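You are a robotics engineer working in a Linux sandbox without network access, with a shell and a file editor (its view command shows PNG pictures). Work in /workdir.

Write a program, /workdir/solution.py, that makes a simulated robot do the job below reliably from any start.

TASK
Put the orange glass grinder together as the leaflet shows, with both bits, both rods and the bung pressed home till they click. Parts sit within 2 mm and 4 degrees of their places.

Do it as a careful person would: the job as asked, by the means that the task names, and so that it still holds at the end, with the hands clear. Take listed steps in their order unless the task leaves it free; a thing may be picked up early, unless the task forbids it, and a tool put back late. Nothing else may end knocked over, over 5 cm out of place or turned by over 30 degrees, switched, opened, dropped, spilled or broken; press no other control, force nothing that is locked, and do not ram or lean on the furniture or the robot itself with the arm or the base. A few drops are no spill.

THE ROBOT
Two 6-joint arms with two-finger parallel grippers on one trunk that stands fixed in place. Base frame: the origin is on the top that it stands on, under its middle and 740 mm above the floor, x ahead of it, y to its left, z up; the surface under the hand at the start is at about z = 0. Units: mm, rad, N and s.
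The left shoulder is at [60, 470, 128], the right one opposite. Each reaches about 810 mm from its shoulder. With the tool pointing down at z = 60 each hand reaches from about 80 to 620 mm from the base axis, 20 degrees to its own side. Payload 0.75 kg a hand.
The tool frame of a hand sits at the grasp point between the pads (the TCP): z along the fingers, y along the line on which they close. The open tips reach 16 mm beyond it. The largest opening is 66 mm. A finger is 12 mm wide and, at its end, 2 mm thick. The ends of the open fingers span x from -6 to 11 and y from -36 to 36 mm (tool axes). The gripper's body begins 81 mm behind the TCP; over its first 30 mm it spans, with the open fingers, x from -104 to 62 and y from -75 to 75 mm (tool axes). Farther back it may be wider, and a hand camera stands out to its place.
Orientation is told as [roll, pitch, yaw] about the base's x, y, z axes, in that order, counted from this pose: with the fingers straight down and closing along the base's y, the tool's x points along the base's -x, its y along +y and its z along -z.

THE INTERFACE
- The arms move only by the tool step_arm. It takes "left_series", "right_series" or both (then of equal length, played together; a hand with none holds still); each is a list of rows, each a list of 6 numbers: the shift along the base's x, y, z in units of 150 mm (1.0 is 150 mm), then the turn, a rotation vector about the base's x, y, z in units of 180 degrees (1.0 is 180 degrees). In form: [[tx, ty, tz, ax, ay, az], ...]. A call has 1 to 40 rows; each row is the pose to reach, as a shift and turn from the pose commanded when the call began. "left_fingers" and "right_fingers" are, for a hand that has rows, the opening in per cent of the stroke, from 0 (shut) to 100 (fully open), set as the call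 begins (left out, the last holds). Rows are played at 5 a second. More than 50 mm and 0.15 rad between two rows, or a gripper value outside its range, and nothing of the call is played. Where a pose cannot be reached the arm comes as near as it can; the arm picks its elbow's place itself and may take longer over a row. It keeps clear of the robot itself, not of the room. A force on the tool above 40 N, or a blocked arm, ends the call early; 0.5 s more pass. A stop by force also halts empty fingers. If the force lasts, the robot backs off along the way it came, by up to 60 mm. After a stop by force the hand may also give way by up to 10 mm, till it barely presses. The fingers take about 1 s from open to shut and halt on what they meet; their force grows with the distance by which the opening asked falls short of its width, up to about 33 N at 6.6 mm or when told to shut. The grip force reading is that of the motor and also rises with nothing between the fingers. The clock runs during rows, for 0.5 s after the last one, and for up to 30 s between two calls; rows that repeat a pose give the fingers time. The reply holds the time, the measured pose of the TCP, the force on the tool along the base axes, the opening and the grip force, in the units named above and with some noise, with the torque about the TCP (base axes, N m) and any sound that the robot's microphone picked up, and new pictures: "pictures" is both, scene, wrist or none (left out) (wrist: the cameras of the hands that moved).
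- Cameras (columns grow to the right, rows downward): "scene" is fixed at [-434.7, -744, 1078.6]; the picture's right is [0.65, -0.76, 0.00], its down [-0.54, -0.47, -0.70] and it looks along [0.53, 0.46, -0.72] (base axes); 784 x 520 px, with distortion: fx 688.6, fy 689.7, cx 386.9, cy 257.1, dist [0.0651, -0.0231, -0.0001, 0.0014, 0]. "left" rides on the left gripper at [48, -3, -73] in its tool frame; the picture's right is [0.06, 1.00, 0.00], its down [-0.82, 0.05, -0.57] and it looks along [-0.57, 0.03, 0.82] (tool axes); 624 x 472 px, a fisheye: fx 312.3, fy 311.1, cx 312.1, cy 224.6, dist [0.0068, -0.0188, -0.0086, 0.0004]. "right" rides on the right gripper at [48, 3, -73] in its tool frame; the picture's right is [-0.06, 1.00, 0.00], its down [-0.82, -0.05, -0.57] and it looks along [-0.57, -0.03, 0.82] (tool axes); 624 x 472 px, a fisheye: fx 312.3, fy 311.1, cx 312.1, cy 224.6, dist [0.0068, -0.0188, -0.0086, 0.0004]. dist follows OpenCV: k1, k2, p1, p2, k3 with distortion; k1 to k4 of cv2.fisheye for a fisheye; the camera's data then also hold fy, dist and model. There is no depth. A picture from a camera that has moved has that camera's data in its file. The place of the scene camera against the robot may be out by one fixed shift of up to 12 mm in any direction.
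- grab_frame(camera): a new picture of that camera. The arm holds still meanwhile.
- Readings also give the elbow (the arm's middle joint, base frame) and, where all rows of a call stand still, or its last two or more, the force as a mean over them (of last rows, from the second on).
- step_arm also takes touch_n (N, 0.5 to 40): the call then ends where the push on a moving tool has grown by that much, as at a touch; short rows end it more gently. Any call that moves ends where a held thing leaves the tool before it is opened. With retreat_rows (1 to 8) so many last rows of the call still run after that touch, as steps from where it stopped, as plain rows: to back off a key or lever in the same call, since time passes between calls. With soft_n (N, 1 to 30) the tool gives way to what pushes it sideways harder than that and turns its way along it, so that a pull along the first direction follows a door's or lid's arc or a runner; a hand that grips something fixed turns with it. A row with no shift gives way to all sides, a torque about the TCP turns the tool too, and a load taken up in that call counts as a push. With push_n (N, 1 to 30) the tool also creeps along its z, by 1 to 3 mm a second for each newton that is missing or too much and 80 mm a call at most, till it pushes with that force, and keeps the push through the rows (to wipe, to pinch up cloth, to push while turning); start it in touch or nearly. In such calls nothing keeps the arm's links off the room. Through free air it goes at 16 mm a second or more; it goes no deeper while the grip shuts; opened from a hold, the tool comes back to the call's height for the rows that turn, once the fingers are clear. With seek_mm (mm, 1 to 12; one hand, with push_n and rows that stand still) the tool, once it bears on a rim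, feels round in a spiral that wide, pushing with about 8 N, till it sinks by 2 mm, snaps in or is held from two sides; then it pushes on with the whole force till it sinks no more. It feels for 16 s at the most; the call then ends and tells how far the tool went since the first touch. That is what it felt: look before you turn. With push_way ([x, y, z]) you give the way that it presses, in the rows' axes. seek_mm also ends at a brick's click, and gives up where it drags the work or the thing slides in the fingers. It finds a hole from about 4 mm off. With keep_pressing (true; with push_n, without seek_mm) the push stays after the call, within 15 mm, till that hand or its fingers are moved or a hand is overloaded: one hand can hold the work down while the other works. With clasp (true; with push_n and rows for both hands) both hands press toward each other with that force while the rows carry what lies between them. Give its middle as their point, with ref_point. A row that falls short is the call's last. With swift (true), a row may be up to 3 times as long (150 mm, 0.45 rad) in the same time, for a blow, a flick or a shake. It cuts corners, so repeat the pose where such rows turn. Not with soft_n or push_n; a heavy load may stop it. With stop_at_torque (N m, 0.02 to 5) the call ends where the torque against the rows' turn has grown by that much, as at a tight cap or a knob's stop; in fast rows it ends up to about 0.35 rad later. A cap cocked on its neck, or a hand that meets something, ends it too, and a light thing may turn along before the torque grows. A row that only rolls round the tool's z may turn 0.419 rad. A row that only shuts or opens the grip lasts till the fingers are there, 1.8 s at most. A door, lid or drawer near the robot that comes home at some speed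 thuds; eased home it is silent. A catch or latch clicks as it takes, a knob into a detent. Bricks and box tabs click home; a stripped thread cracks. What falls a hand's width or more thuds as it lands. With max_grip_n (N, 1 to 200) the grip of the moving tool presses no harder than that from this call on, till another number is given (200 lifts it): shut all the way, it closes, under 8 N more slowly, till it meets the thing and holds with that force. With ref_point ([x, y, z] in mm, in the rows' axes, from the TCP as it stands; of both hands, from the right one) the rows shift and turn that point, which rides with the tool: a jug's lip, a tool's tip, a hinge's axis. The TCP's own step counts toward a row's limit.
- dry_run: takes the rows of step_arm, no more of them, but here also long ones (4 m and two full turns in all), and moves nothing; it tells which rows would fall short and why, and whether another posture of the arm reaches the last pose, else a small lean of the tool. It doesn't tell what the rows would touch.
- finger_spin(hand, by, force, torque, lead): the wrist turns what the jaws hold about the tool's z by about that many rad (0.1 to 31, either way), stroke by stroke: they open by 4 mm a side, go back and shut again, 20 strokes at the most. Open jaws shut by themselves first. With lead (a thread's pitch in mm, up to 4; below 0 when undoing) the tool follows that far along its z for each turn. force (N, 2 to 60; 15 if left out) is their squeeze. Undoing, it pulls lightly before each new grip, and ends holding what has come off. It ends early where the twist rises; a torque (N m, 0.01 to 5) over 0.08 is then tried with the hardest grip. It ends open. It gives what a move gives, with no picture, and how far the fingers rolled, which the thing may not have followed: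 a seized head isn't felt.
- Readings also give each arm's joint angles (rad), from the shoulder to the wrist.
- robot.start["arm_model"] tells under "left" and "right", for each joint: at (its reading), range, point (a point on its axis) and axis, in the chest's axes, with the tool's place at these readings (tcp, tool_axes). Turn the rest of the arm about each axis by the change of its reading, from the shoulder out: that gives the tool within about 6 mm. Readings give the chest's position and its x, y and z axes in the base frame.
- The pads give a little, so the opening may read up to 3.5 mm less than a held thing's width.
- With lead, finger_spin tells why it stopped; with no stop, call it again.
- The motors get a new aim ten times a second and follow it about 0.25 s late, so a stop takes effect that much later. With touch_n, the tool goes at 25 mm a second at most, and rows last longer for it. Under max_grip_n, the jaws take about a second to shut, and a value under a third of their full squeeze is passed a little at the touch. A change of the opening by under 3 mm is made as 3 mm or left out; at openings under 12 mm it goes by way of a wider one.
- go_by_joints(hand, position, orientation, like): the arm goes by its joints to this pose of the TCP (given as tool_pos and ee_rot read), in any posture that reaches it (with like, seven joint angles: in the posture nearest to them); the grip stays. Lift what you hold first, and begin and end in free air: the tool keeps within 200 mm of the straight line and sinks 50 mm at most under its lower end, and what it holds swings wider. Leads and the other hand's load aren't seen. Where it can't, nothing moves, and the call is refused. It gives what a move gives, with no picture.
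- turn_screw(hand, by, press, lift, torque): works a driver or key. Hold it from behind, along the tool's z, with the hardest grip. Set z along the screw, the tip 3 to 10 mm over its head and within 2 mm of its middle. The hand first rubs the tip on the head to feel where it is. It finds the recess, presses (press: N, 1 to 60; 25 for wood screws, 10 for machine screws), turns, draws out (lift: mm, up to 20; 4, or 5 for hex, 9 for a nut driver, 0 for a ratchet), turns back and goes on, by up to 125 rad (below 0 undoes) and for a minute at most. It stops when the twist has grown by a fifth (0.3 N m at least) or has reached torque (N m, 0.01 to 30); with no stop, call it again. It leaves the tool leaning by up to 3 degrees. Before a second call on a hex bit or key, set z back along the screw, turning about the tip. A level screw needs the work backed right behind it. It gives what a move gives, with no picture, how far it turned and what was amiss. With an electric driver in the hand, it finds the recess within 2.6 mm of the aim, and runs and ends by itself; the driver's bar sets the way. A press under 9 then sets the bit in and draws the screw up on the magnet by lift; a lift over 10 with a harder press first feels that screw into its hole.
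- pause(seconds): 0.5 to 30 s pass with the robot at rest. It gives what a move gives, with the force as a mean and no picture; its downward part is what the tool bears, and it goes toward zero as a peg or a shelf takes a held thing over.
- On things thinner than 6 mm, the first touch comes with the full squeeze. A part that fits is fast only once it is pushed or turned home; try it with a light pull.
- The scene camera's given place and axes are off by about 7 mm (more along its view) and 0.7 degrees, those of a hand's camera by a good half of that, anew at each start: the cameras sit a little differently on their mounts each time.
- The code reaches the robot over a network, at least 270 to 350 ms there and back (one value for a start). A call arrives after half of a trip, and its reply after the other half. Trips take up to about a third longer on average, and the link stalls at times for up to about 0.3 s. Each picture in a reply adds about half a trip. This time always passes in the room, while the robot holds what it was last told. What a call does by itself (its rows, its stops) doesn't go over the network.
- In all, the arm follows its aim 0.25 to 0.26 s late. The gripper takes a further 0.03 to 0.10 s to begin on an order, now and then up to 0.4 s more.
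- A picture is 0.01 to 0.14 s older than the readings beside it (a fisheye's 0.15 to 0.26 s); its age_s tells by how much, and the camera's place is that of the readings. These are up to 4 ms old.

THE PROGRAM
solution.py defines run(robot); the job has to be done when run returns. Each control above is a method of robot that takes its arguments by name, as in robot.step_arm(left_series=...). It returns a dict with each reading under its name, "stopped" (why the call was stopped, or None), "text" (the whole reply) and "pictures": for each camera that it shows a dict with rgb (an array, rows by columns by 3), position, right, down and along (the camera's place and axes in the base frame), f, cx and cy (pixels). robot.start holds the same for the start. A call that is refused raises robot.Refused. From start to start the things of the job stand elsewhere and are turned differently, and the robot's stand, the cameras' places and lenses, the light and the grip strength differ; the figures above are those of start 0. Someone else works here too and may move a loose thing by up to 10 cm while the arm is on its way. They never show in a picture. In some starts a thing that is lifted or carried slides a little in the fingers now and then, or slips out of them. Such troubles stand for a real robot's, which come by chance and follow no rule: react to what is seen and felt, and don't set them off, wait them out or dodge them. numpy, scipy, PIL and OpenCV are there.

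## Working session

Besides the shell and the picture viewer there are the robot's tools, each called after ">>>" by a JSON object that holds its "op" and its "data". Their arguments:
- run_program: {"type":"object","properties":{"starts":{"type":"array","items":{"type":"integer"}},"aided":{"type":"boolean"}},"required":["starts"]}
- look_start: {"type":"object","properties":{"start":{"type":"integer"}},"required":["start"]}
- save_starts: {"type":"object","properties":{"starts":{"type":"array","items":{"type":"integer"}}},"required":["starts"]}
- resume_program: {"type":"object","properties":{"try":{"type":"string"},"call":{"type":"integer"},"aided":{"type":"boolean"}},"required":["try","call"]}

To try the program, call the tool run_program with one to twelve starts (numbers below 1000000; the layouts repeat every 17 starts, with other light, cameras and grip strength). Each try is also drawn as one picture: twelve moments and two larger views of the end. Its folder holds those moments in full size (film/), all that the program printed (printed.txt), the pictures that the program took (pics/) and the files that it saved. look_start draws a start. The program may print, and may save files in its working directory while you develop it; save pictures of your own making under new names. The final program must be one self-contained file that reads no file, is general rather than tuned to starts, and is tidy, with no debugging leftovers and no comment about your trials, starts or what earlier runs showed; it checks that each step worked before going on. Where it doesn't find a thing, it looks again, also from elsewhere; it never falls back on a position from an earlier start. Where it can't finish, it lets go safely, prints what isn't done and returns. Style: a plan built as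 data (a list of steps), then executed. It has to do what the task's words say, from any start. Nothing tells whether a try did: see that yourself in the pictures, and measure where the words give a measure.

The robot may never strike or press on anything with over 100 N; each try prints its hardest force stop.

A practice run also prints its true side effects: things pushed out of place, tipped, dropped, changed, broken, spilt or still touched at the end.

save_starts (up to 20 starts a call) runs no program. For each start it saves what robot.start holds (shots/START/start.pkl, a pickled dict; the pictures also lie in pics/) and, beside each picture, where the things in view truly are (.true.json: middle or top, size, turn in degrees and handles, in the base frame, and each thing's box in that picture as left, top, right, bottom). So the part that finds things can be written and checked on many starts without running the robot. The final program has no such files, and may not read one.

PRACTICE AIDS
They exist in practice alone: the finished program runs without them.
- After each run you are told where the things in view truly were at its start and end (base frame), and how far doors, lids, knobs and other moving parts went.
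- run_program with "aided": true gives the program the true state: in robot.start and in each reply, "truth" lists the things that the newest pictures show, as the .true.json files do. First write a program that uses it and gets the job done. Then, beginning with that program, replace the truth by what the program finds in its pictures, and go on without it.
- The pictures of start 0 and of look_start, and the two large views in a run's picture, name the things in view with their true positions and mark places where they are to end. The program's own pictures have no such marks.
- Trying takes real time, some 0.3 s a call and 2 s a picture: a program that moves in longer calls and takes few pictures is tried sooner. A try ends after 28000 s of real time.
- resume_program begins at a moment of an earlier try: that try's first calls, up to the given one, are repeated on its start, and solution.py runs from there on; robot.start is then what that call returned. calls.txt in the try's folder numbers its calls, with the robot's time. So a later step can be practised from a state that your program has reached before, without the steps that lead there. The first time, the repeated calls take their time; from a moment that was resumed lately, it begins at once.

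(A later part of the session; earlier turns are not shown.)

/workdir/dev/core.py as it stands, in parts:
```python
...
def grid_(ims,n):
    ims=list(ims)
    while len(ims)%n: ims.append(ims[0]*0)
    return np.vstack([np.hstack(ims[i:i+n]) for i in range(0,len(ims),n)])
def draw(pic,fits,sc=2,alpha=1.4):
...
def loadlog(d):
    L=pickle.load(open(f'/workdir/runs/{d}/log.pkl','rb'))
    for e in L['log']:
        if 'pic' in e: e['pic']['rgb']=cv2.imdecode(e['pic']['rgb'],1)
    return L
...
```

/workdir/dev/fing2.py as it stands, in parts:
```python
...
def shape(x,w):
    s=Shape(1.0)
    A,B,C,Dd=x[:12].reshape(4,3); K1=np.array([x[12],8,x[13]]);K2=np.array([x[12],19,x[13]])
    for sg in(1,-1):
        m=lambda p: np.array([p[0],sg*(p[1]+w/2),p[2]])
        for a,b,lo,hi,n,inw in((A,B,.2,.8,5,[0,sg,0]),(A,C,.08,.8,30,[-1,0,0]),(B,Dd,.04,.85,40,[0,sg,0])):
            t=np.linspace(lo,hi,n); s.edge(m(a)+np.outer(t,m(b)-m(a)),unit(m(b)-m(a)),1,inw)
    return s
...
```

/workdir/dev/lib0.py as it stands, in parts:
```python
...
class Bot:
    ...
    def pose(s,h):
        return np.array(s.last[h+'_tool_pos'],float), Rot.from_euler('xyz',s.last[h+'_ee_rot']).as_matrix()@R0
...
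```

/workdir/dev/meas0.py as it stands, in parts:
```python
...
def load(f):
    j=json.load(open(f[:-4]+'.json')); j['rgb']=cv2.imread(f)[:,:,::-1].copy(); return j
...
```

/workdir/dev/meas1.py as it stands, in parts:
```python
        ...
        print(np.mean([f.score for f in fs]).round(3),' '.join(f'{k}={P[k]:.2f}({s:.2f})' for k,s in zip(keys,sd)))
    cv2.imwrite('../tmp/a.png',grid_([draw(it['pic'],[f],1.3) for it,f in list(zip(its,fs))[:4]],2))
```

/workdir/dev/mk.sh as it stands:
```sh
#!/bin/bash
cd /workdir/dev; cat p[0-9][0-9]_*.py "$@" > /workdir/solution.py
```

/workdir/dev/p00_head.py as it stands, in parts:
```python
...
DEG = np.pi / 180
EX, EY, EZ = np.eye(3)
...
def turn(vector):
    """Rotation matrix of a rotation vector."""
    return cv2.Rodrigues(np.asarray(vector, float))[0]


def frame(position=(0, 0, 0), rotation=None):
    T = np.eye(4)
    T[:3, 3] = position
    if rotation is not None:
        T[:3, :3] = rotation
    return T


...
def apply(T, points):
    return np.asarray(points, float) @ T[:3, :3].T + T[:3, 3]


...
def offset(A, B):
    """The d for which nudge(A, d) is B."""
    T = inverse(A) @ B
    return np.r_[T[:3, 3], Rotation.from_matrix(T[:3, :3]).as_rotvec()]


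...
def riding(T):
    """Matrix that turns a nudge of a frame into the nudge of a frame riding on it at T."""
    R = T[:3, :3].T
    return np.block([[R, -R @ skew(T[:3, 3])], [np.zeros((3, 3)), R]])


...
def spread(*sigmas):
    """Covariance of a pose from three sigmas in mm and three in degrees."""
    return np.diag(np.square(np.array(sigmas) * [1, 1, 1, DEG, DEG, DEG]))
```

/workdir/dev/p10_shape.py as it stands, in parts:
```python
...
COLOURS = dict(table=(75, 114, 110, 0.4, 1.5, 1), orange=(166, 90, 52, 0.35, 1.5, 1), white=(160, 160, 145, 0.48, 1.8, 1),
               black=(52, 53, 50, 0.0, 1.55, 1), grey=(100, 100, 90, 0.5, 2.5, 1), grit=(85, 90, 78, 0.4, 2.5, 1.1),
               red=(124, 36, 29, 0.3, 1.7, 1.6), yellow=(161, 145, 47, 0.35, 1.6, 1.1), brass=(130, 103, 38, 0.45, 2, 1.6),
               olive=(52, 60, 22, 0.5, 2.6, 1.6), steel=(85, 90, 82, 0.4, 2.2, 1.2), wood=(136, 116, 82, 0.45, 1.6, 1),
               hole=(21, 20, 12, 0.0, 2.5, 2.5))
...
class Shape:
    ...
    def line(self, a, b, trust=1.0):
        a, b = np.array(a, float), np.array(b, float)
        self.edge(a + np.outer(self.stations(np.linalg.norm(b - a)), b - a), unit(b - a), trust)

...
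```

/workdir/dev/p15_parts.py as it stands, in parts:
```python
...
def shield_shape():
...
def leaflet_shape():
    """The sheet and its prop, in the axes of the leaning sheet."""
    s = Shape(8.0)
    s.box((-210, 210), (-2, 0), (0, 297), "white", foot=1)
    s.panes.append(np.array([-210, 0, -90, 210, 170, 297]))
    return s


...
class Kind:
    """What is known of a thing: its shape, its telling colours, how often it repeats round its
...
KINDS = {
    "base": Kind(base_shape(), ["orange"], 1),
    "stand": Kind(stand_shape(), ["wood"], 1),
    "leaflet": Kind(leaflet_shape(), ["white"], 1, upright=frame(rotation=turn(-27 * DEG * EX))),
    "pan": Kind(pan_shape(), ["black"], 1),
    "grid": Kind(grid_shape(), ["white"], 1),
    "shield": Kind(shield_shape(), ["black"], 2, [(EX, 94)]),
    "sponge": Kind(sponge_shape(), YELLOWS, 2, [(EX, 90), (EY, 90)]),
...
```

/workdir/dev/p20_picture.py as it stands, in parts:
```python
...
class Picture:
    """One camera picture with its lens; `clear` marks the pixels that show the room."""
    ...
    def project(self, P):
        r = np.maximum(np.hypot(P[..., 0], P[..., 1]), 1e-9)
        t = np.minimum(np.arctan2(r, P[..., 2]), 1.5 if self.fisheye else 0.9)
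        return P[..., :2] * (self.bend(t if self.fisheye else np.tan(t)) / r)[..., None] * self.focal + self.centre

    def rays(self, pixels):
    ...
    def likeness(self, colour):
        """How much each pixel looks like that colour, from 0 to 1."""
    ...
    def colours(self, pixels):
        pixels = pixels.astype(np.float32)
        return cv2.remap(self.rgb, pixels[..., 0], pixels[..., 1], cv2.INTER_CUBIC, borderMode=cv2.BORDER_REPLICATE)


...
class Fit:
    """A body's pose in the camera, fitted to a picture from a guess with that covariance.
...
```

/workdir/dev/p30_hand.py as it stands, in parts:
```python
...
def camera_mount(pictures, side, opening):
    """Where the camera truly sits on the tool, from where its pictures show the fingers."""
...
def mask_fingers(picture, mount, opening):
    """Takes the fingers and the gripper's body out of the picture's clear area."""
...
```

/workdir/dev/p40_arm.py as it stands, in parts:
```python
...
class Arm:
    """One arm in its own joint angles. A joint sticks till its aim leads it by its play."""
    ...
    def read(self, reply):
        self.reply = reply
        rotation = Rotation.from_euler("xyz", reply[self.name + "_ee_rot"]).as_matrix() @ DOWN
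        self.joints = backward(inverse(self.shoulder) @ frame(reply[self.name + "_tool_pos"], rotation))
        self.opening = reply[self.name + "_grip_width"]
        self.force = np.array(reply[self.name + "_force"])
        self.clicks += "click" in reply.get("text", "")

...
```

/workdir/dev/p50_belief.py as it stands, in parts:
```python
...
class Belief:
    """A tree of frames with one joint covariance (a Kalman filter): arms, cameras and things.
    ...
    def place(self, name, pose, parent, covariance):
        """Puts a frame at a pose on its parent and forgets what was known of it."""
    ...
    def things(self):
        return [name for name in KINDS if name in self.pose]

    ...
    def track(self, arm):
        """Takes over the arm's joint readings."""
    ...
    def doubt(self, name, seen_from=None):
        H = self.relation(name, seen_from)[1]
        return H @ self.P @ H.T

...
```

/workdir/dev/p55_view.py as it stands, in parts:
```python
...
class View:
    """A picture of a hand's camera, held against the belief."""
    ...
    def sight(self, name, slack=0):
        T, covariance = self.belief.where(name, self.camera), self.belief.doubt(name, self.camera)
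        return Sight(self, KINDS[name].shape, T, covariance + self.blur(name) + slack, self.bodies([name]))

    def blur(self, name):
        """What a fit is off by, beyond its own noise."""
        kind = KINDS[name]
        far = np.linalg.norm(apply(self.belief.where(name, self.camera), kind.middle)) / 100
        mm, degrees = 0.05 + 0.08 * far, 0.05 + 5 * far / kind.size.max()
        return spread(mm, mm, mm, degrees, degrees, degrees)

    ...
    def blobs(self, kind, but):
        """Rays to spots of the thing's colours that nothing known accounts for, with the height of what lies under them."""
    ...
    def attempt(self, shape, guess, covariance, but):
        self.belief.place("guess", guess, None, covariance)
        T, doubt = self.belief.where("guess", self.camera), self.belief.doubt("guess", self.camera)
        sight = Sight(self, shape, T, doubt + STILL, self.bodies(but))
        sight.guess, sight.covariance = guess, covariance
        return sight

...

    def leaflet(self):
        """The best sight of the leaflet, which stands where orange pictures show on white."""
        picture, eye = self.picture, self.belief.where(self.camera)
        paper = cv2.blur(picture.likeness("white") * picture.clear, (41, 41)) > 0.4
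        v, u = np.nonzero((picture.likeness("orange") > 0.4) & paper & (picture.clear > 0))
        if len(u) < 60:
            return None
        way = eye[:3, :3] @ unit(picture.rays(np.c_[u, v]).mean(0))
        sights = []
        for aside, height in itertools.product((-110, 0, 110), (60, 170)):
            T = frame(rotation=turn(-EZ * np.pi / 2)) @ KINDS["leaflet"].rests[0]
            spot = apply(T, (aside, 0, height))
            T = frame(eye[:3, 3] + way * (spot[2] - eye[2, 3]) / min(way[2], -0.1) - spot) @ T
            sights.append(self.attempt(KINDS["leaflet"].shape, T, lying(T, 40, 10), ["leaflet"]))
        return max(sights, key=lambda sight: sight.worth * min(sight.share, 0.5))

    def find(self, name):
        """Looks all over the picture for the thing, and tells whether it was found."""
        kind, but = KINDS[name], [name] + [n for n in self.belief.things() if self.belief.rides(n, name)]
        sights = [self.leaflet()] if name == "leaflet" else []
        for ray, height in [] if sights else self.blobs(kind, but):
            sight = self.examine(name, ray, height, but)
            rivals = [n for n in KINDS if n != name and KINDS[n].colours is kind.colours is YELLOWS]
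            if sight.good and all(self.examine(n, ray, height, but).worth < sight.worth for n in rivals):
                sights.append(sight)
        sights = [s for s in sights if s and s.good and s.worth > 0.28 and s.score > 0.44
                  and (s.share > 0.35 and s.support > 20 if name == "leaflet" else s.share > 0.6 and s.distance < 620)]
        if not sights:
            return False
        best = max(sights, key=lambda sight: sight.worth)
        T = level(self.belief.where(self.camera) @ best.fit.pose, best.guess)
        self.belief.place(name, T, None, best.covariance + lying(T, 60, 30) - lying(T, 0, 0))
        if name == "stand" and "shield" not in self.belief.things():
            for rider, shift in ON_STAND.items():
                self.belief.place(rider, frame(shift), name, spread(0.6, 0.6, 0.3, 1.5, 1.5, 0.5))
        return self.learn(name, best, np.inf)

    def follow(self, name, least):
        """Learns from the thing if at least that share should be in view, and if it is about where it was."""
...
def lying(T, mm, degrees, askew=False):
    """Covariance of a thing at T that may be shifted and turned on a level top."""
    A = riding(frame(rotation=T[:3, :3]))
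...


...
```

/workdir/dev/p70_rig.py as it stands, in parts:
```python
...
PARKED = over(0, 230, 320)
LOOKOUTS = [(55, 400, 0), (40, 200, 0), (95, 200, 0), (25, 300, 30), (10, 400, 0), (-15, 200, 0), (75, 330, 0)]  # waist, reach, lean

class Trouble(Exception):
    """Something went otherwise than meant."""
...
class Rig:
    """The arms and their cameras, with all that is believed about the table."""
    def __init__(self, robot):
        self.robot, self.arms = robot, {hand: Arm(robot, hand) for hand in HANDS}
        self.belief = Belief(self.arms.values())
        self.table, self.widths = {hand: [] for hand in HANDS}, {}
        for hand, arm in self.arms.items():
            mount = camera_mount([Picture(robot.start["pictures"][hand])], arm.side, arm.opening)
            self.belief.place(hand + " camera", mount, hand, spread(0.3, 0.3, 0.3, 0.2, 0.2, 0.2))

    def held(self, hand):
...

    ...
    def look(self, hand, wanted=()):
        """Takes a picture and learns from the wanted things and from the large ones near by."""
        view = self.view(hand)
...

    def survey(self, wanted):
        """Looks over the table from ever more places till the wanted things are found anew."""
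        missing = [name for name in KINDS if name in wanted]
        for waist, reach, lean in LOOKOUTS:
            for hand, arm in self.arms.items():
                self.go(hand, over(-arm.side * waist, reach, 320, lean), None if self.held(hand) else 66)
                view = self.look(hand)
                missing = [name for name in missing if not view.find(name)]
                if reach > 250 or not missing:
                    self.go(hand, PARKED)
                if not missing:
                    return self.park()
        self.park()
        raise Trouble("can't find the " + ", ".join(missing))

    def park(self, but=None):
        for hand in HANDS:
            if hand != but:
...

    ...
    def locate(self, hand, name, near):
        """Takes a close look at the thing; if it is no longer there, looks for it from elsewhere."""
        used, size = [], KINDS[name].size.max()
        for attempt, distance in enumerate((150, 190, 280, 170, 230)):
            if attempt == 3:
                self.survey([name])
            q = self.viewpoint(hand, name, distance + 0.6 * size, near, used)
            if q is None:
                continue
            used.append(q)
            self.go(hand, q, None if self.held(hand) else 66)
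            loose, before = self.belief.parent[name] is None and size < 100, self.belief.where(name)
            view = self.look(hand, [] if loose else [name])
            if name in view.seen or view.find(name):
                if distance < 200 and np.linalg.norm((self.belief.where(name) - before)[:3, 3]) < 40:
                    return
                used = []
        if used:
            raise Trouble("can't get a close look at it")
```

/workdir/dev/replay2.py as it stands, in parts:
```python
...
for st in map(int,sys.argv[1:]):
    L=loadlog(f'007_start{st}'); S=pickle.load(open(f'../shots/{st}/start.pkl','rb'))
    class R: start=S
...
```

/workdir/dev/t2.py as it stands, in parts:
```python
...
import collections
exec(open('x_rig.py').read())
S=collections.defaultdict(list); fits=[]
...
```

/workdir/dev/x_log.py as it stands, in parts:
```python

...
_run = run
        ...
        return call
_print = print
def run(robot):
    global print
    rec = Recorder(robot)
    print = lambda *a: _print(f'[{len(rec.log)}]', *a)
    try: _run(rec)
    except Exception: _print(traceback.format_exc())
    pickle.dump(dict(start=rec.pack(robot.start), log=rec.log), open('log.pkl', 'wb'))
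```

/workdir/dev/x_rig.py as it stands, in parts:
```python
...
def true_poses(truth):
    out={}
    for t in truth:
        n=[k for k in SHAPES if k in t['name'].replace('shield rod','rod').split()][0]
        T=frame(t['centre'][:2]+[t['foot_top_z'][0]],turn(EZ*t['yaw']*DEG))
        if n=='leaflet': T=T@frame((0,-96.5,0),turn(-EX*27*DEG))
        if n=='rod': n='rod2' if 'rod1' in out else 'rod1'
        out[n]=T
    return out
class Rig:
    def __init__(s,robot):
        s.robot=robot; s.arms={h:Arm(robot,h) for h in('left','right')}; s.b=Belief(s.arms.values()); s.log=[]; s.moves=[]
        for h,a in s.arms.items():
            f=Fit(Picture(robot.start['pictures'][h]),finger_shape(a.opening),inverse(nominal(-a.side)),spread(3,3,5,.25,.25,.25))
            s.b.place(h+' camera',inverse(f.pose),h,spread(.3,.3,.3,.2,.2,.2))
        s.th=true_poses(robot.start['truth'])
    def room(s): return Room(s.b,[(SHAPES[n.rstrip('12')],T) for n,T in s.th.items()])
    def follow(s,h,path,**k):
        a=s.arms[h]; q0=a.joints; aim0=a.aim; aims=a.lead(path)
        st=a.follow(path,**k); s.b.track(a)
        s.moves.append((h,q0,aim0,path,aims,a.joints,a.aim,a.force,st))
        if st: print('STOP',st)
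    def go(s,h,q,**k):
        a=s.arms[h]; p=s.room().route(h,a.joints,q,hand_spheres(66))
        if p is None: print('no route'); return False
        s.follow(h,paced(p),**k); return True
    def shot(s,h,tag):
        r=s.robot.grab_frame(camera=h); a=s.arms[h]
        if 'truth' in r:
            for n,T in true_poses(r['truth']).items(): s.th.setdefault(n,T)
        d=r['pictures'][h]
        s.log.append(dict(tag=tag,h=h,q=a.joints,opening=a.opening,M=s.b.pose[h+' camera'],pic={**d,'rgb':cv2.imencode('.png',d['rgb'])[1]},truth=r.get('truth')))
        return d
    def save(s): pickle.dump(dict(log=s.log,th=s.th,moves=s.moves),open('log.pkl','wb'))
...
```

```bash
cd /workdir/dev && export OMP_NUM_THREADS=1 && python - <<'E'
s=open('p70_rig.py').read()
s=s.replace("""        missing = [name for name in KINDS if name in wanted]
""","""        missing = [name for name in KINDS if name in wanted]
        self.park()
""")
open('p70_rig.py','w').write(s)
s=open('p15_parts.py').read()
l='''    "leaflet": Kind(leaflet_shape(), ["white"], 1, upright=frame(rotation=turn(-27 * DEG * EX))),
'''
s=s.replace(l,'').replace('''    "shield": Kind(shield_shape()''',l+'''    "shield": Kind(shield_shape()''')
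open('p15_parts.py','w').write(s)
s=open('x_log.py').read()
s=s.replace("_print = print\n","""_print = print
_views = []
_learn, _view, _sight = View.learn, Rig.view, View.sight
def learn(s, name, sight, limit=60):
    ok = _learn(s, name, sight, limit)
    px = s.picture.project(apply(sight.fit.pose, sight.fit.outline.points)) if sight.fit and hasattr(sight.fit, 'merit') else None
    s.notes.append(dict(name=name, ok=ok, score=sight.score, agreement=sight.agreement, share=sight.share, support=sight.support, surprise=getattr(sight, 'surprise', -1), px=px,
        merit=None if px is None else sight.fit.merit, pose=sight.fit.pose if sight.fit else None, info=sight.fit.info if sight.fit else None,
        where={n: s.belief.where(n) for n in s.belief.things() + [s.hand, s.camera]}, doubt=s.belief.doubt(name, s.hand)))
    return ok
def view(s, hand):
    v = _view(s, hand); v.notes = []; _views.append(dict(call=len(s.robot.log), hand=hand, notes=v.notes, held=s.held(hand))); return v
View.learn, Rig.view = learn, view
""").replace("log=rec.log)","log=rec.log, views=_views)")
open('x_log.py','w').write(s)
E
cat > sv.py <<'E'
"""sv.py RUN FIRST LAST [scale] : contact sheet of the looks between two call numbers"""
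from core import *
import sys
L=pickle.load(open(f'/workdir/runs/{sys.argv[1]}/log.pkl','rb')); a,b=int(sys.argv[2]),int(sys.argv[3]); sc=float(sys.argv[4]) if len(sys.argv)>4 else 1
ims=[]
for v in L['views']:
    if a<=v['call']<=b:
        im=cv2.imdecode(L['log'][v['call']-1][2]['pictures'][v['hand']]['rgb'],1)[:,:,::-1]
        im=cv2.resize(cv2.convertScaleAbs(im,alpha=1.4),None,fx=sc,fy=sc,interpolation=cv2.INTER_CUBIC if sc>1 else cv2.INTER_AREA)
        for n in v['notes']:
            if n['px'] is not None:
                for p,m in zip(n['px'],n['merit']):
                    q=(p+.5)*sc-.5; cv2.circle(im,(int(q[0]*8),int(q[1]*8)),int(5+2*sc),((0,255,0) if n['ok'] else (0,255,255)) if m>.3 else (255,0,255),-1,cv2.LINE_AA,3)
        cv2.putText(im,str(v['call']),(5,22),0,.7,(255,255,255),2)
        if len(sys.argv)>5: im=im[:int(330*sc),int(112*sc):int(512*sc)]; cv2.putText(im,str(v['call']),(5,22),0,.7,(255,255,255),2)
        ims.append(im)
        print(v['call'],v['hand'][0],*[f"{n['name']}{'' if n['ok'] else '!!'} {n['score']:.2f} {n['agreement']:.2f} s{n['support']:.0f} x{n['surprise']:.0f} |" for n in v['notes']])
cv2.imwrite('/workdir/tmp/a.png',grid_(ims,max(1,min(len(ims),int(1950/ims[0].shape[1])))))
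E
cat > sc.py <<'E'
"""sc.py RUN FIRST LAST : the calls"""
from core import *
import sys
L=pickle.load(open(f'/workdir/runs/{sys.argv[1]}/log.pkl','rb')); a,b=int(sys.argv[2]),int(sys.argv[3])
for i,(n,k,r) in enumerate(L['log'],1):
    if a<=i<=b:
        if n=='grab_frame': print(i,'pic',k['camera']); continue
        h='left' if 'left_series' in k else 'right'; s=np.array(k[h+'_series'])
        extra=[x for x in r['text'].split('\n') if not x.startswith(('clock','left_','right_','chest'))]
        print(i,h[0],len(s),(s[-1,:3]*150).round(1),{x:(round(y,1) if isinstance(y,float) else y) for x,y in k.items() if 'series' not in x and y is not None},'->',np.array(r[h+'_tool_pos']),'F',np.array(r[h+'_force']),'w',r[h+'_grip_width'],r[h+'_finger_force'],' '.join(extra)[:260])
E
./mk.sh x_log.py
```

```text
(no output)
```

>>> {"op": "run_program", "data": {"starts": [0,2], "aided": true}}

```text
start 0: the program ran to its end; ended at 134 s after 38 calls; force stops 0; side effects: none; picture: runs/009_start0/film.png
truly, at the start (base frame, mm): grinder motor base middle [259.0, -94.0, 63.0], turned -96.0 degrees; grinder water pan middle [176.0, 179.0, 13.0], turned 2.0 degrees; grinder work grid middle [166.0, -284.0, 12.0], turned 79.0 degrees; wick sponge middle [285.0, -490.0, 23.0], turned 141.0 degrees; splash shield middle [429.0, 251.0, 69.0], turned -90.0 degrees; large grinding bit middle [225.0, -410.0, 11.0], turned 141.0 degrees; small grinding bit middle [273.0, -271.0, 15.0], turned -64.0 degrees; filler bung middle [366.0, -235.0, 10.0], turned -137.0 degrees; shield rod middle [430.0, 131.0, 42.0], turned -90.0 degrees; shield rod middle [430.0, 81.0, 42.0], turned -90.0 degrees; grinder leaflet middle [548.0, -292.0, 133.0], turned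 -95.0 degrees; draining stand middle [429.0, 171.0, 16.0], turned -90.0 degrees
truly, at the end (base frame, mm): grinder motor base middle [259.0, -94.0, 63.0], turned -96.0 degrees; grinder water pan middle [176.0, 179.0, 13.0], turned 2.0 degrees; grinder work grid middle [166.0, -284.0, 12.0], turned 79.0 degrees; wick sponge middle [285.0, -490.0, 23.0], turned 141.0 degrees; splash shield middle [429.0, 251.0, 69.0], turned -90.0 degrees; large grinding bit middle [225.0, -410.0, 11.0], turned 141.0 degrees; small grinding bit middle [273.0, -271.0, 15.0], turned -64.0 degrees; filler bung middle [366.0, -235.0, 10.0], turned -137.0 degrees; shield rod middle [430.0, 131.0, 42.0], turned -90.0 degrees; shield rod middle [430.0, 81.0, 42.0], turned -90.0 degrees; grinder leaflet middle [548.0, -292.0, 133.0], turned -95.0 degrees
Traceback (most recent call last):
  File "solution.py", line 1653, in run
    try: _run(rec)
         ~~~~^^^^^
  File "solution.py", line 1616, in run
    rig.survey(set(KINDS) - set(ON_STAND))
    ~~~~~~~~~~^^^^^^^^^^^^^^^^^^^^^^^^^^^^
  File "solution.py", line 1362, in survey
    raise Trouble("can't find the " + ", ".join(missing))
<run_path>.Trouble: can't find the leaflet

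start 2: the program ran to its end; ended at 133 s after 38 calls; force stops 0; side effects: none; picture: runs/009_start2/film.png
truly, at the start (base frame, mm): grinder motor base middle [194.0, -37.0, 63.0], turned -91.0 degrees; grinder water pan middle [144.0, 277.0, 13.0], turned -91.0 degrees; grinder work grid middle [139.0, -283.0, 12.0], turned -20.0 degrees; wick sponge middle [283.0, -161.0, 23.0], turned -172.0 degrees; splash shield middle [343.0, 319.0, 69.0], turned -84.0 degrees; large grinding bit middle [381.0, -130.0, 11.0], turned -25.0 degrees; small grinding bit middle [313.0, -421.0, 15.0], turned 36.0 degrees; filler bung middle [99.0, 83.0, 10.0], turned 7.0 degrees; shield rod middle [356.0, 200.0, 42.0], turned -84.0 degrees; shield rod middle [361.0, 150.0, 42.0], turned -84.0 degrees; draining stand middle [352.0, 240.0, 16.0], turned -84.0 degrees; grinder leaflet middle [550.0, -119.0, 133.0], turned -93.0 degrees
truly, at the end (base frame, mm): grinder motor base middle [194.0, -37.0, 63.0], turned -91.0 degrees; grinder water pan middle [144.0, 277.0, 13.0], turned -91.0 degrees; grinder work grid middle [139.0, -283.0, 12.0], turned -20.0 degrees; wick sponge middle [283.0, -161.0, 23.0], turned -172.0 degrees; splash shield middle [343.0, 319.0, 69.0], turned -84.0 degrees; large grinding bit middle [381.0, -130.0, 11.0], turned -25.0 degrees; small grinding bit middle [313.0, -421.0, 15.0], turned 36.0 degrees; filler bung middle [99.0, 83.0, 10.0], turned 7.0 degrees; shield rod middle [356.0, 200.0, 42.0], turned -84.0 degrees; shield rod middle [361.0, 150.0, 42.0], turned -84.0 degrees; draining stand middle [352.0, 240.0, 16.0], turned -84.0 degrees
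Traceback (most recent call last):
  File "solution.py", line 1653, in run
    try: _run(rec)
         ~~~~^^^^^
  File "solution.py", line 1616, in run
    rig.survey(set(KINDS) - set(ON_STAND))
    ~~~~~~~~~~^^^^^^^^^^^^^^^^^^^^^^^^^^^^
  File "solution.py", line 1362, in survey
    raise Trouble("can't find the " + ", ".join(missing))
<run_path>.Trouble: can't find the leaflet
```

```bash
cd /workdir/dev && export OMP_NUM_THREADS=1 && cat >> core.py <<'E'
class Done(BaseException): pass
class Replay:
    class Refused(Exception): pass
    def __init__(s,run,upto=10**9):
        s.L=pickle.load(open(f'/workdir/runs/{run}/log.pkl','rb')); s.start=s.unpack(s.L['start']); s.log=[]; s.upto=upto; s.strict=True
    def unpack(s,r): return {**r,'pictures':{k:{**d,'rgb':cv2.imdecode(d['rgb'],1)} for k,d in r['pictures'].items()}}
    def __getattr__(s,name):
        def call(**k):
            if len(s.log)>=min(s.upto,len(s.L['log'])): raise Done()
            n,k0,r=s.L['log'][len(s.log)]
            if n!=name or set(k)!=set(k0):
                print('diverged at',len(s.log)+1,name,n); raise Done()
            s.log.append(0); return s.unpack(r)
        return call
def relook(run,rig=None,upto=10**9):
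    """yields (call, rig, hand) for each picture of a run, with the arms' readings kept up"""
    R=Replay(run); rig=Rig(R)
    for i,(n,k,r) in enumerate(R.L['log']):
        if i>=upto: break
        if n=='grab_frame':
            R.log=[0]*i; yield i+1,rig,k['camera']
        else:
            a=rig.arms['left' if 'left_series' in k else 'right']; a.read(r); rig.belief.track(a)
E
cat > t1.py <<'E'
from core import *
exec(open('x_rig.py').read().split('class Rig')[0])
ims=[]
for run in('009_start0','009_start2'):
  for c,rig,h in relook(run):
    v=rig.look(h); th=true_poses(rig.robot.start['truth'])
    for n in('base','stand','pan','grid'):
        if n not in rig.belief.things(): v.find(n)
    s=v.leaflet()
    if s and s.fit: print(c,h,np.array([s.score,s.agreement,s.share,s.support]),offset(th['leaflet'],rig.belief.where(v.camera)@s.fit.pose))
    if c<26: ims.append(cv2.resize(draw(v.picture,[s.fit] if s and s.fit else [],1),None,fx=.6,fy=.6,interpolation=cv2.INTER_AREA))
cv2.imwrite('../tmp/a.png',grid_(ims,5))
E
python t1.py
```

```text
4 left [0.41 0.76 0.33 6.13] [-232.3   246.89  124.21   -0.     -0.06    0.13]
7 right [ 0.39  0.8   0.41 13.17] [-20.88  14.36   7.74   0.    -0.02   0.03]
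10 left [0.32 0.59 0.46 8.7 ] [ 2.18 12.15  3.73  0.01 -0.    0.01]
12 right [ 0.28  0.7   0.67 10.37] [-79.79  10.72   4.52  -0.    -0.     0.01]
16 right [0.52 0.69 0.17 9.89] [-0.39  8.61  5.64 -0.   -0.    0.  ]
21 right [ 0.35  0.77  0.78 22.15] [-1.07  5.04  7.32  0.01 -0.01  0.  ]
27 right [ 0.31  0.87  0.74 27.45] [-1.06  7.67  3.16 -0.01 -0.    0.01]
32 right [0.58 0.83 0.2  4.76] [-162.99   11.99    2.43   -0.     -0.01    0.01]
34 left [0.4  0.68 0.37 6.7 ] [76.35 10.79  5.9  -0.   -0.    0.  ]
37 right [0.49 0.78 0.23 7.39] [26.12 10.56  5.13  0.   -0.    0.01]
4 left [ 0.48  0.88  0.68 14.55] [ 5.06 14.01  2.28 -0.01 -0.01  0.03]
7 right [ 0.39  0.81  0.71 26.21] [-4.12  7.47  5.14  0.   -0.02  0.01]
10 left [0.44 0.5  0.36 7.52] [-246.31  195.06   97.39   -0.     -0.03    0.06]
12 right [ 0.45  0.72  0.79 18.16] [-2.96  8.66  3.56 -0.01  0.    0.02]
16 right [0.51 0.67 0.25 8.05] [58.82  8.55  3.94 -0.    0.    0.  ]
18 left [ 0.33  0.74  0.45 15.77] [-7.47  4.87  4.64  0.   -0.   -0.  ]
21 right [ 0.25  0.79  0.81 21.48] [7.78 3.32 5.76 0.01 0.   0.  ]
27 right [ 0.19  0.82  0.56 15.64] [14.45  3.75  5.18  0.    0.01  0.01]
32 right [0.49 0.73 0.3  8.28] [-3.25 14.61 -1.08 -0.01 -0.01 -0.01]
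37 right [ 0.57  0.85  0.26 10.45] [ 1.05  8.47  3.94  0.    0.   -0.  ]
```

View /workdir/tmp/a.png

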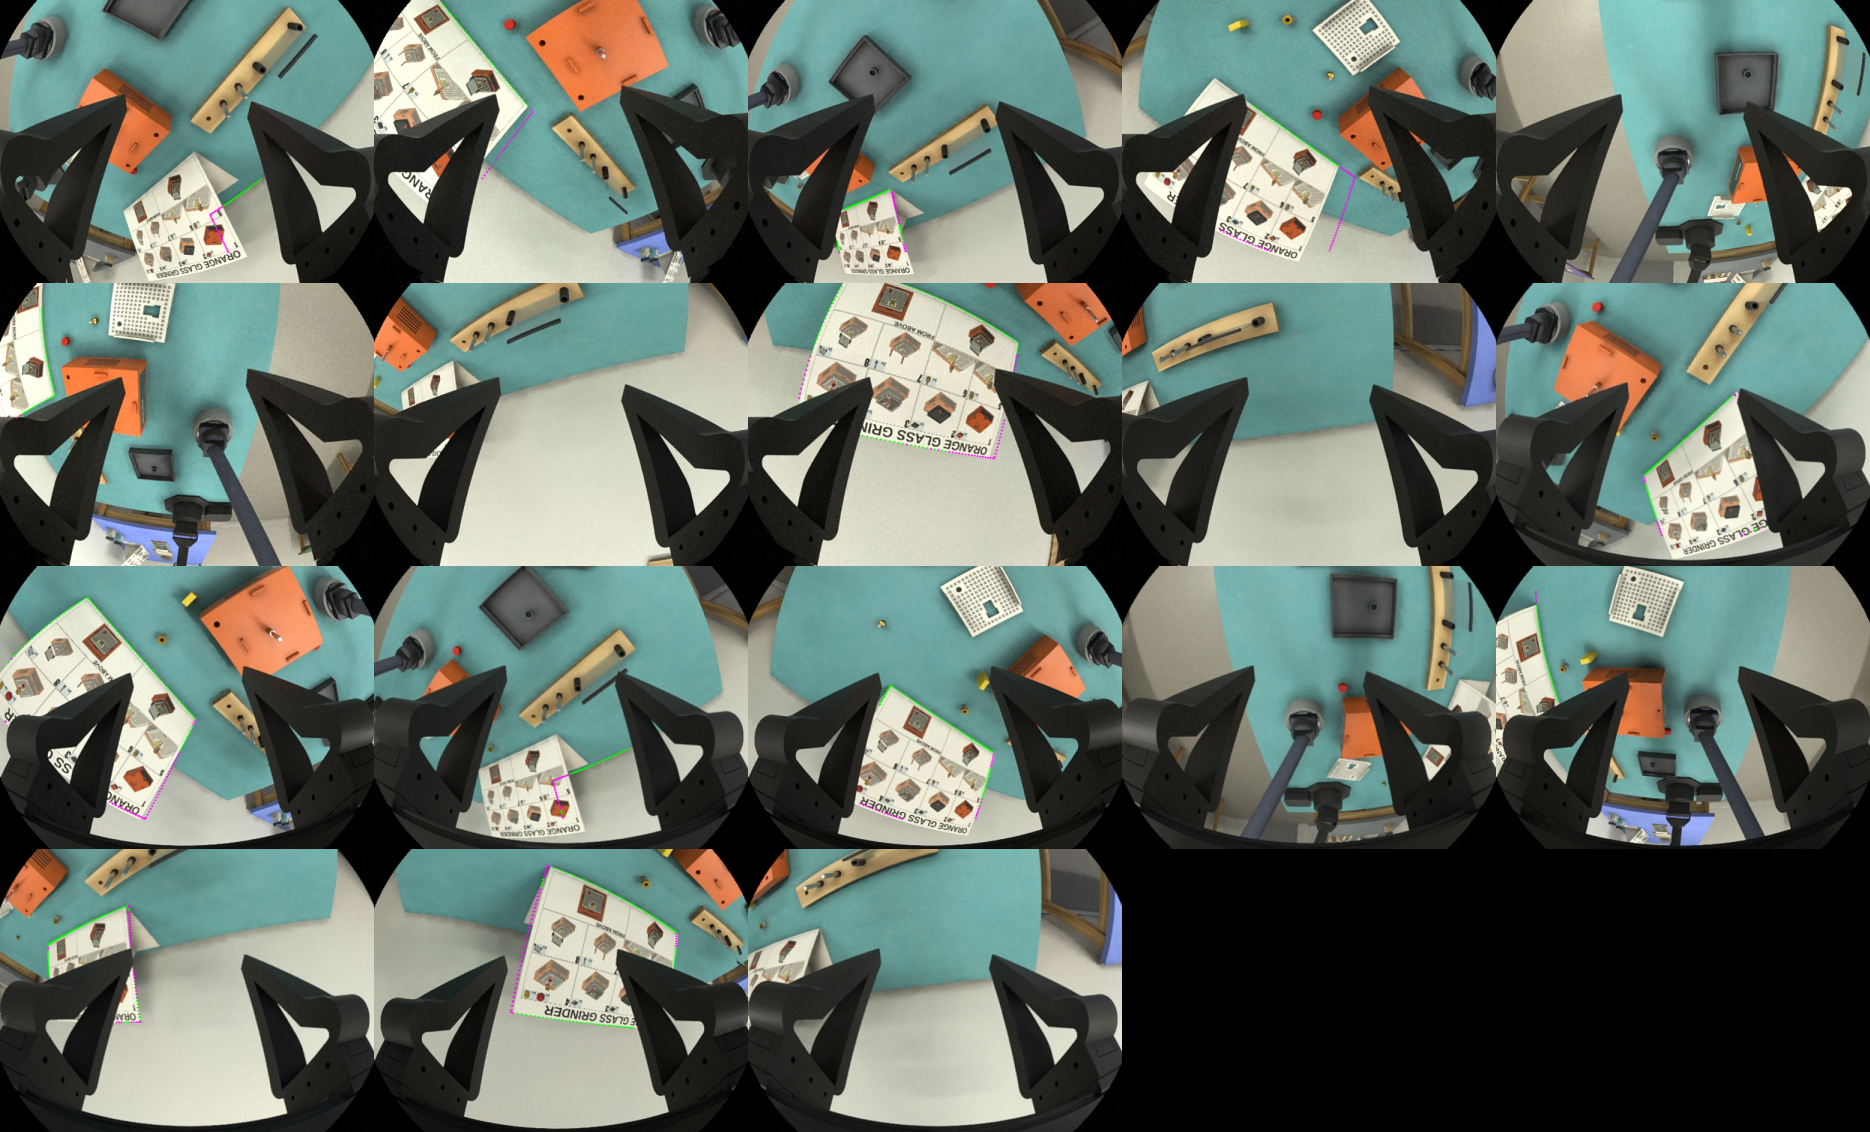

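```bash
cd /workdir/dev && export OMP_NUM_THREADS=1 && cat > t2.py <<'E'
from core import *
exec(open('x_rig.py').read().split('class Rig')[0])
ims=[]
for run,cs in(('009_start0',(21,27)),('009_start2',(7,21))):
  for c,rig,h in relook(run):
    v=rig.look(h); th=true_poses(rig.robot.start['truth'])
    for n in('base','stand','pan','grid'):
        if n not in rig.belief.things(): v.find(n)
    if c in cs:
        s=v.leaflet(); p=v.picture
        f=Fit(p,KINDS['leaflet'].shape,s.fit.pose,spread(6,6,6,2,2,2),(),v.up); print(f.score,offset(th['leaflet'],rig.belief.where(v.camera)@f.pose))
        x,z=np.meshgrid(np.arange(-240,240,.5),np.arange(320,-20,-.5))
        im=cv2.convertScaleAbs(p.colours(p.project(apply(f.pose,np.stack([x,0*x-2,z],-1))))[:,:,::-1],alpha=1.2)
        for X in range(-200,201,50): cv2.line(im,(2*(X+240),0),(2*(X+240),680),(255,0,0),1)
        for Z in range(0,301,50): cv2.line(im,(0,2*(320-Z)),(960,2*(320-Z)),(255,0,0),1)
        ims.append(im)
cv2.imwrite('../tmp/a.png',grid_(ims,2))
E
python t2.py
```

```text
0.4381195418367711 [-0.08 -0.54 11.11 -0.07 -0.    0.01]
0.4866206288796908 [-0.65  2.24 11.97 -0.07 -0.    0.01]
0.541894292081057 [-2.91  4.87  6.98 -0.05 -0.01  0.02]
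0.4483920445302704 [ 2.11  0.35  8.12 -0.04  0.   -0.01]
```

View /workdir/tmp/a.png

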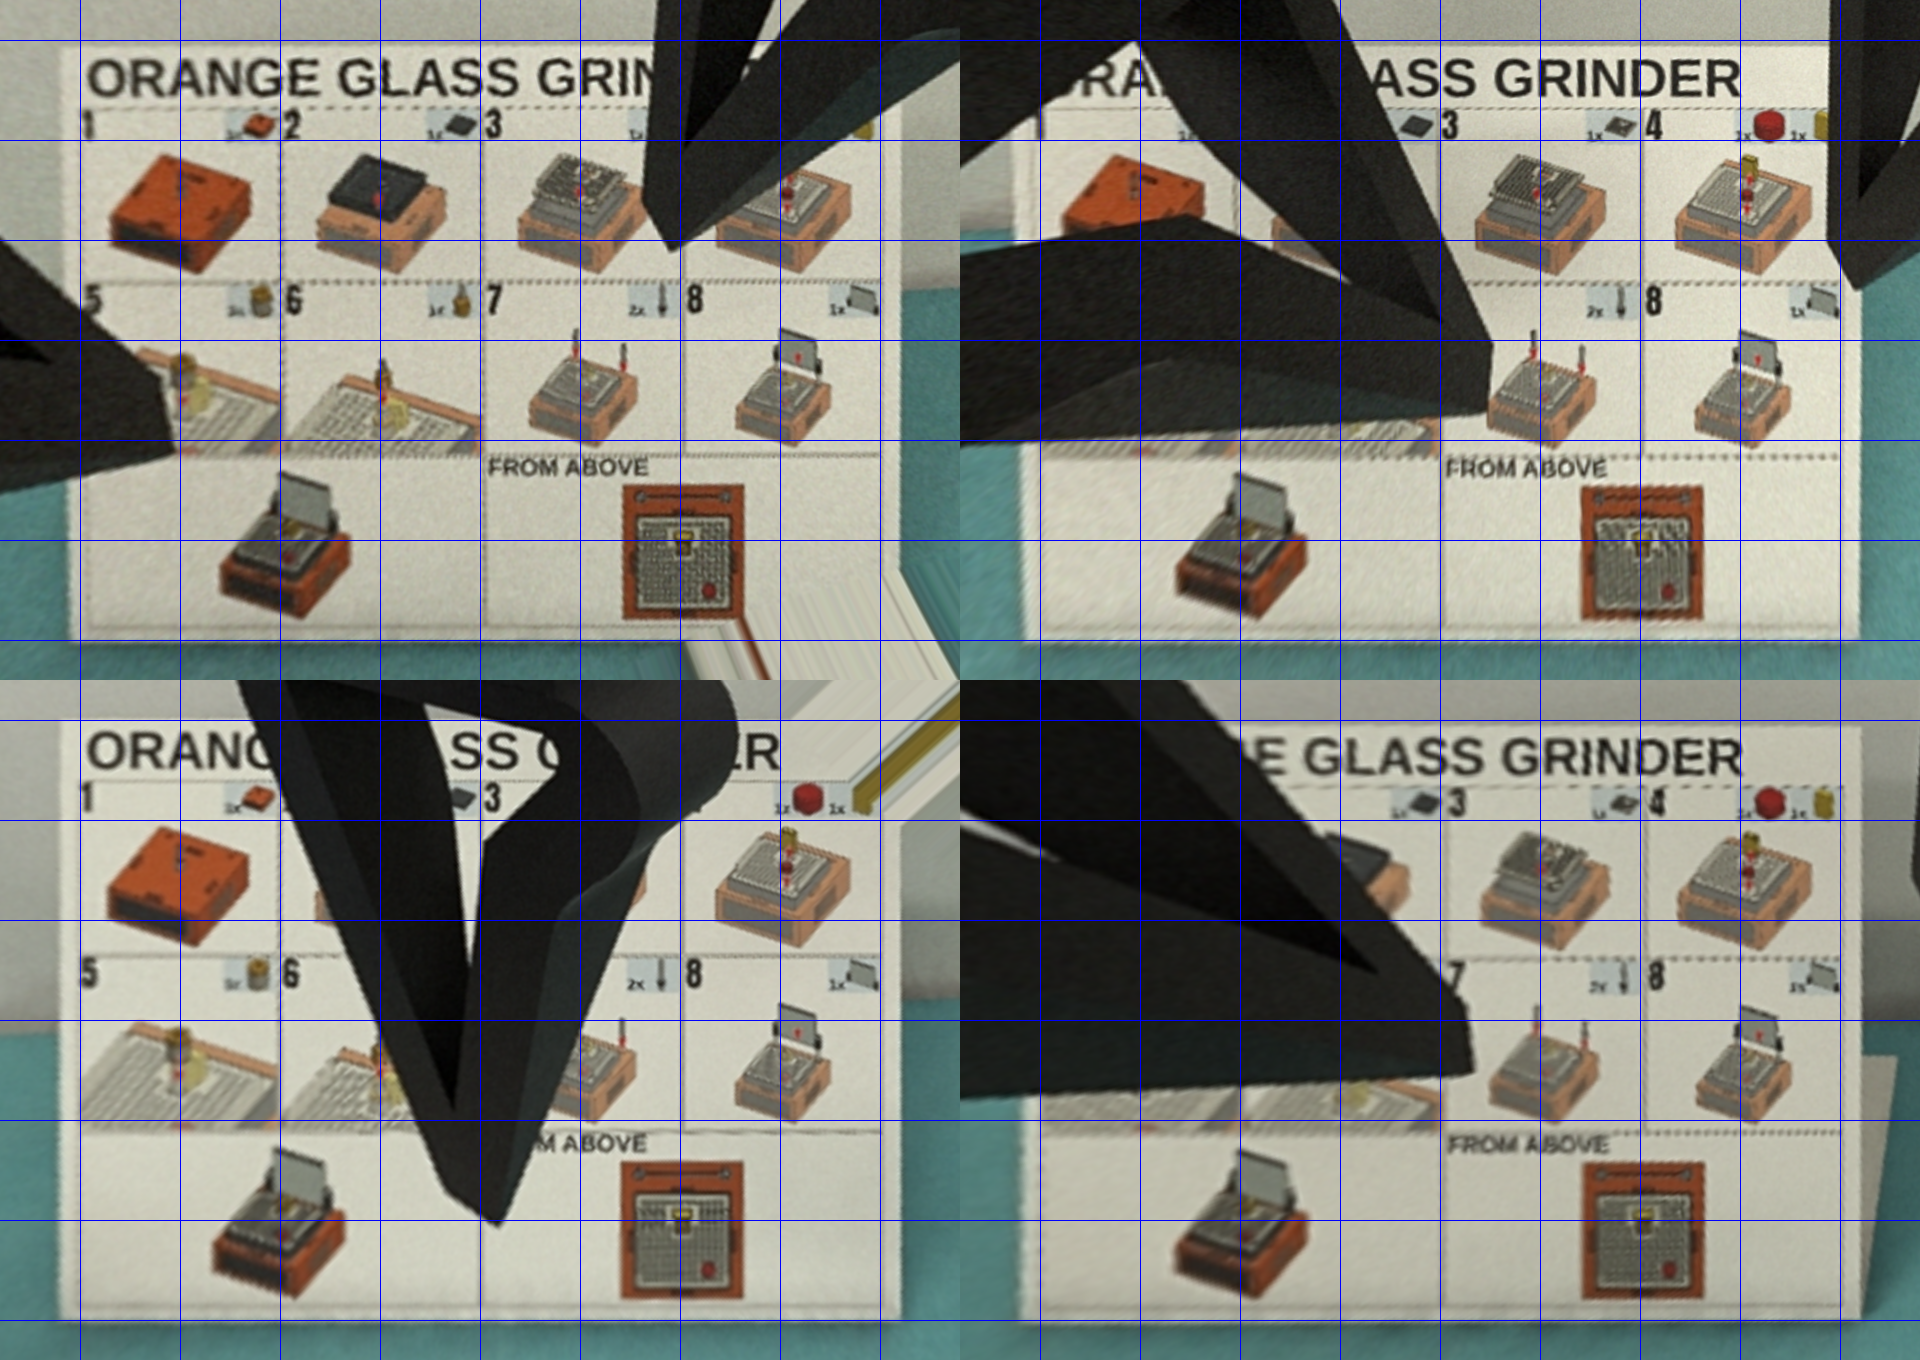

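```bash
cd /workdir/dev && export OMP_NUM_THREADS=1 && python - <<'E'
s=open('p15_parts.py').read()
s=s.replace('''    s.box((-210, 210), (-2, 0), (0, 297), "white", foot=1)
''','''    s.box((-210, 210), (-0.5, 0), (0, 297), "white", trust=0)
    for corner, end in itertools.product((-210, 210), ((0, -0.5, 0), (0, -0.5, 130))):
        s.line((corner, -0.5, 0), np.add(end, (corner if end[2] else 0, 0, 0)))
    s.box((71.5, 132), (-0.6, -0.5), (10.5, 77.5), "orange", trust=1, foot=1)
    s.box((78, 126), (-0.7, -0.6), (14, 62), "grey", trust=0)
''').replace('''    for corner, end in itertools.product((-210, 210), ((0, -0.5, 0), (0, -0.5, 130))):
        s.line((corner, -0.5, 0), np.add(end, (corner if end[2] else 0, 0, 0)))
''','''    s.line((-210, -0.5, 0), (210, -0.5, 0))
    for x in (-210, 210):
        s.line((x, -0.5, 0), (x, -0.5, 110))
''').replace("upright=frame(rotation=turn(-27 * DEG * EX))","upright=frame((0, 0, 10), turn(-31 * DEG * EX))")
open('p15_parts.py','w').write(s)
s=open('p55_view.py').read()
a=s.index('    def leaflet'); b=s.index('    def find(')
s=s[:a]+'''    def leaflet(self):
        """Sights of the leaflet, for which each orange picture on white is taken as its view from above."""
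        picture, eye = self.picture, self.belief.where(self.camera)
        paper = cv2.blur(picture.likeness("white") * picture.clear, (51, 51)) > 0.3
        printed = cv2.blur(picture.likeness("orange") * picture.clear * paper, (9, 9)) > 0.12
        _, _, boxes, _ = cv2.connectedComponentsWithStats(printed.astype(np.uint8))
        T = frame(rotation=turn(-EZ * np.pi / 2)) @ KINDS["leaflet"].rests[0]
        panel, sights = apply(T, (102, 0, 44)), []
        for box in sorted(boxes[1:], key=lambda box: -box[2] * box[3])[:8]:
            way = eye[:3, :3] @ picture.rays(box[:2] + box[2:4] / 2)
            if min(box[2:4]) > 22 and way[2] < -0.3:
                guess = frame(eye[:3, 3] + way * (panel[2] - eye[2, 3]) / way[2] - panel) @ T
                A = riding(frame((-102, 0, -44)))
                sights.append(self.attempt(KINDS["leaflet"].shape, guess, A @ lying(T, 8, 8) @ A.T + spread(1, 1, 1, 1, 0.3, 0.3), ["leaflet"]))
        return [sight for sight in sights if sight.support > 16]

'''+s[b:]
s=s.replace('''        sights = [self.leaflet()] if name == "leaflet" else []
        for ray, height in [] if sights else self.blobs(kind, but):''','''        sights = self.leaflet() if name == "leaflet" else []
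        for ray, height in [] if name == "leaflet" else self.blobs(kind, but):''')
s=s.replace('''[s for s in sights if s and s.good and s.worth > 0.28 and s.score > 0.44
                  and (s.share > 0.35 and s.support > 20 if name == "leaflet" else s.share > 0.6 and s.distance < 620)]''','''[s for s in sights if s.good and s.worth > 0.28 and s.score > 0.44 and (name == "leaflet" or s.share > 0.6 and s.distance < 620)]''')
open('p55_view.py','w').write(s)
s=open('x_rig.py').read()
s=s.replace("frame((0,-96.5,0),turn(-EX*27*DEG))","frame((0,-91,10),turn(-EX*31*DEG))")
open('x_rig.py','w').write(s)
E
cat > t1.py <<'E'
from core import *
import sys
exec(open('x_rig.py').read().split('class Rig')[0])
for st in map(int,sys.argv[1:]):
    L=loadlog(f'007_start{st}'); S=pickle.load(open(f'../shots/{st}/start.pkl','rb'))
    class R: start=S
    arms={h:Arm(R,h) for h in('left','right')}; b=Belief(arms.values()); gain={}
    for h,a in arms.items():
        b.place(h+' camera',camera_mount([Picture(S['pictures'][h])],a.side,66.1),h,spread(.3,.3,.3,.2,.2,.2))
        c=np.concatenate([e['pic']['rgb'].reshape(-1,3)[::7] for e in L['log'] if e['h']==h and e['tag']=='survey']).astype(float); gain[h]=np.array(COLOURS['table'][:3])/np.median(c[(c[:,1]>1.2*c[:,0]+3)&(c[:,2]>1.15*c[:,0])],0)
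    for i in (3,8,2,7,1,6,4,9):
        e=L['log'][i]; h=e['h']; arms[h].joints=e['q']; b.track(arms[h]); p=Picture(e['pic'],gain[h]); mask_fingers(p,b.pose[h+' camera'],e['opening'])
        v=View(b,h,p)
        for n in('base','stand','pan','grid'):
            v.follow(n,.3) if n in b.things() else v.find(n)
        for s in v.leaflet():
            if s.score>.4: d=offset(L['th']['leaflet'],b.where(v.camera)@s.fit.pose); print(st,i,np.array([s.score,s.agreement,s.share,s.support]),d[:3].round(),np.degrees(d[3:]).round())
E
(python t1.py 0 1 2 3 4 5 > ../tmp/o1.txt &  python t1.py 6 7 8 9 10 15 > ../tmp/o2.txt; wait); cat ../tmp/o1.txt ../tmp/o2.txt
```

```text
0 8 [ 0.7   0.7   0.35 37.81] [-2.  7. 12.] [-6. -1.  1.]
0 9 [ 0.65  0.89  0.74 44.95] [-0.  1. 12.] [-4. -1.  0.]
1 8 [ 0.62  0.81  0.6  37.05] [-7. -4. 14.] [-3. -1.  1.]
1 9 [ 0.67  0.86  0.69 48.48] [-3. -5. 10.] [-4. -1.  1.]
2 8 [ 0.69  0.71  0.68 49.25] [-1. -1.  9.] [-5. -1.  0.]
2 7 [ 0.66  0.81  0.85 37.8 ] [-0. -6.  9.] [-5. -0. -0.]
2 6 [ 0.69  0.88  0.19 29.52] [-0. -8.  8.] [-5. -0.  0.]
2 9 [ 0.44  0.78  0.54 25.51] [ 9. -4. 13.] [-3. -0.  0.]
3 8 [ 0.66  0.84  0.41 40.9 ] [ 0. -4.  7.] [-5.  0. -1.]
3 7 [ 0.68  0.84  0.66 28.77] [ 1. -5.  8.] [-5. -1. -1.]
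3 9 [ 0.67  0.86  0.74 42.62] [ 0. -4. 10.] [-3. -1. -0.]
4 8 [ 0.62  0.86  0.29 36.57] [-7. -8. 10.] [-4. -0. -0.]
4 7 [ 0.67  0.76  0.58 24.45] [-3. -8.  7.] [-4. -0. -1.]
4 9 [ 0.66  0.82  0.65 42.56] [-2. -7.  8.] [-4. -0. -0.]
5 9 [ 0.67  0.82  0.75 44.4 ] [-3. -2. 11.] [-4. -0.  0.]
6 8 [ 0.67  0.72  0.31 40.89] [ 5. -3. 10.] [-4. -0. -2.]
6 9 [ 0.67  0.86  0.64 41.45] [ 2. -5.  8.] [-4. -1. -0.]
7 8 [ 0.67  0.81  0.48 30.66] [ 6. -2.  9.] [-5.  0. -0.]
7 7 [ 0.63  0.74  0.55 34.42] [10. -8.  9.] [-4.  0. -1.]
9 8 [ 0.64  0.8   0.28 36.6 ] [ 7. -3.  6.] [-5.  0. -1.]
9 9 [ 0.44  0.37  0.46 17.9 ] [-1. -8.  9.] [-5.  0. -0.]
10 8 [ 0.68  0.82  0.49 44.2 ] [ 2. -3.  6.] [-7.  0. -1.]
10 9 [ 0.68  0.82  0.63 42.04] [ 1. -4.  8.] [-5. -0. -0.]
15 7 [ 0.64  0.64  0.76 34.6 ] [ 1. -9.  8.] [-5. -0. -1.]
15 9 [ 0.64  0.65  0.31 23.35] [-0. -5.  6.] [-3.  0.  0.]
```

```bash
cd /workdir/dev && export OMP_NUM_THREADS=1 && python - <<'E'
s=open('p70_rig.py').read()
s=s.replace("""                if not missing:
                    return self.park()
        self.park()
        raise Trouble("can't find the " + ", ".join(missing))
""","""                if not missing:
                    break
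            if not missing:
                break
        self.park()
        return missing
""")
s=s.replace("""            if attempt == 3:
                self.survey([name])
""","""            if attempt == 3 and self.survey([name]):
                raise Trouble("can't find it")
""")
s=s.replace("[(55, 400, 0), (40, 200, 0), (95, 200, 0), (25, 300, 30), (10, 400, 0), (-15, 200, 0), (75, 330, 0)]","[(40, 200, 0), (55, 400, 0), (95, 200, 0), (10, 400, 0), (35, 350, 20), (-15, 200, 0), (75, 330, 0)]")
s=s.replace("if reach > 250 or not missing:","if reach > 250:")
open('p70_rig.py','w').write(s)
E
./mk.sh x_log.py
```

```text
(no output)
```

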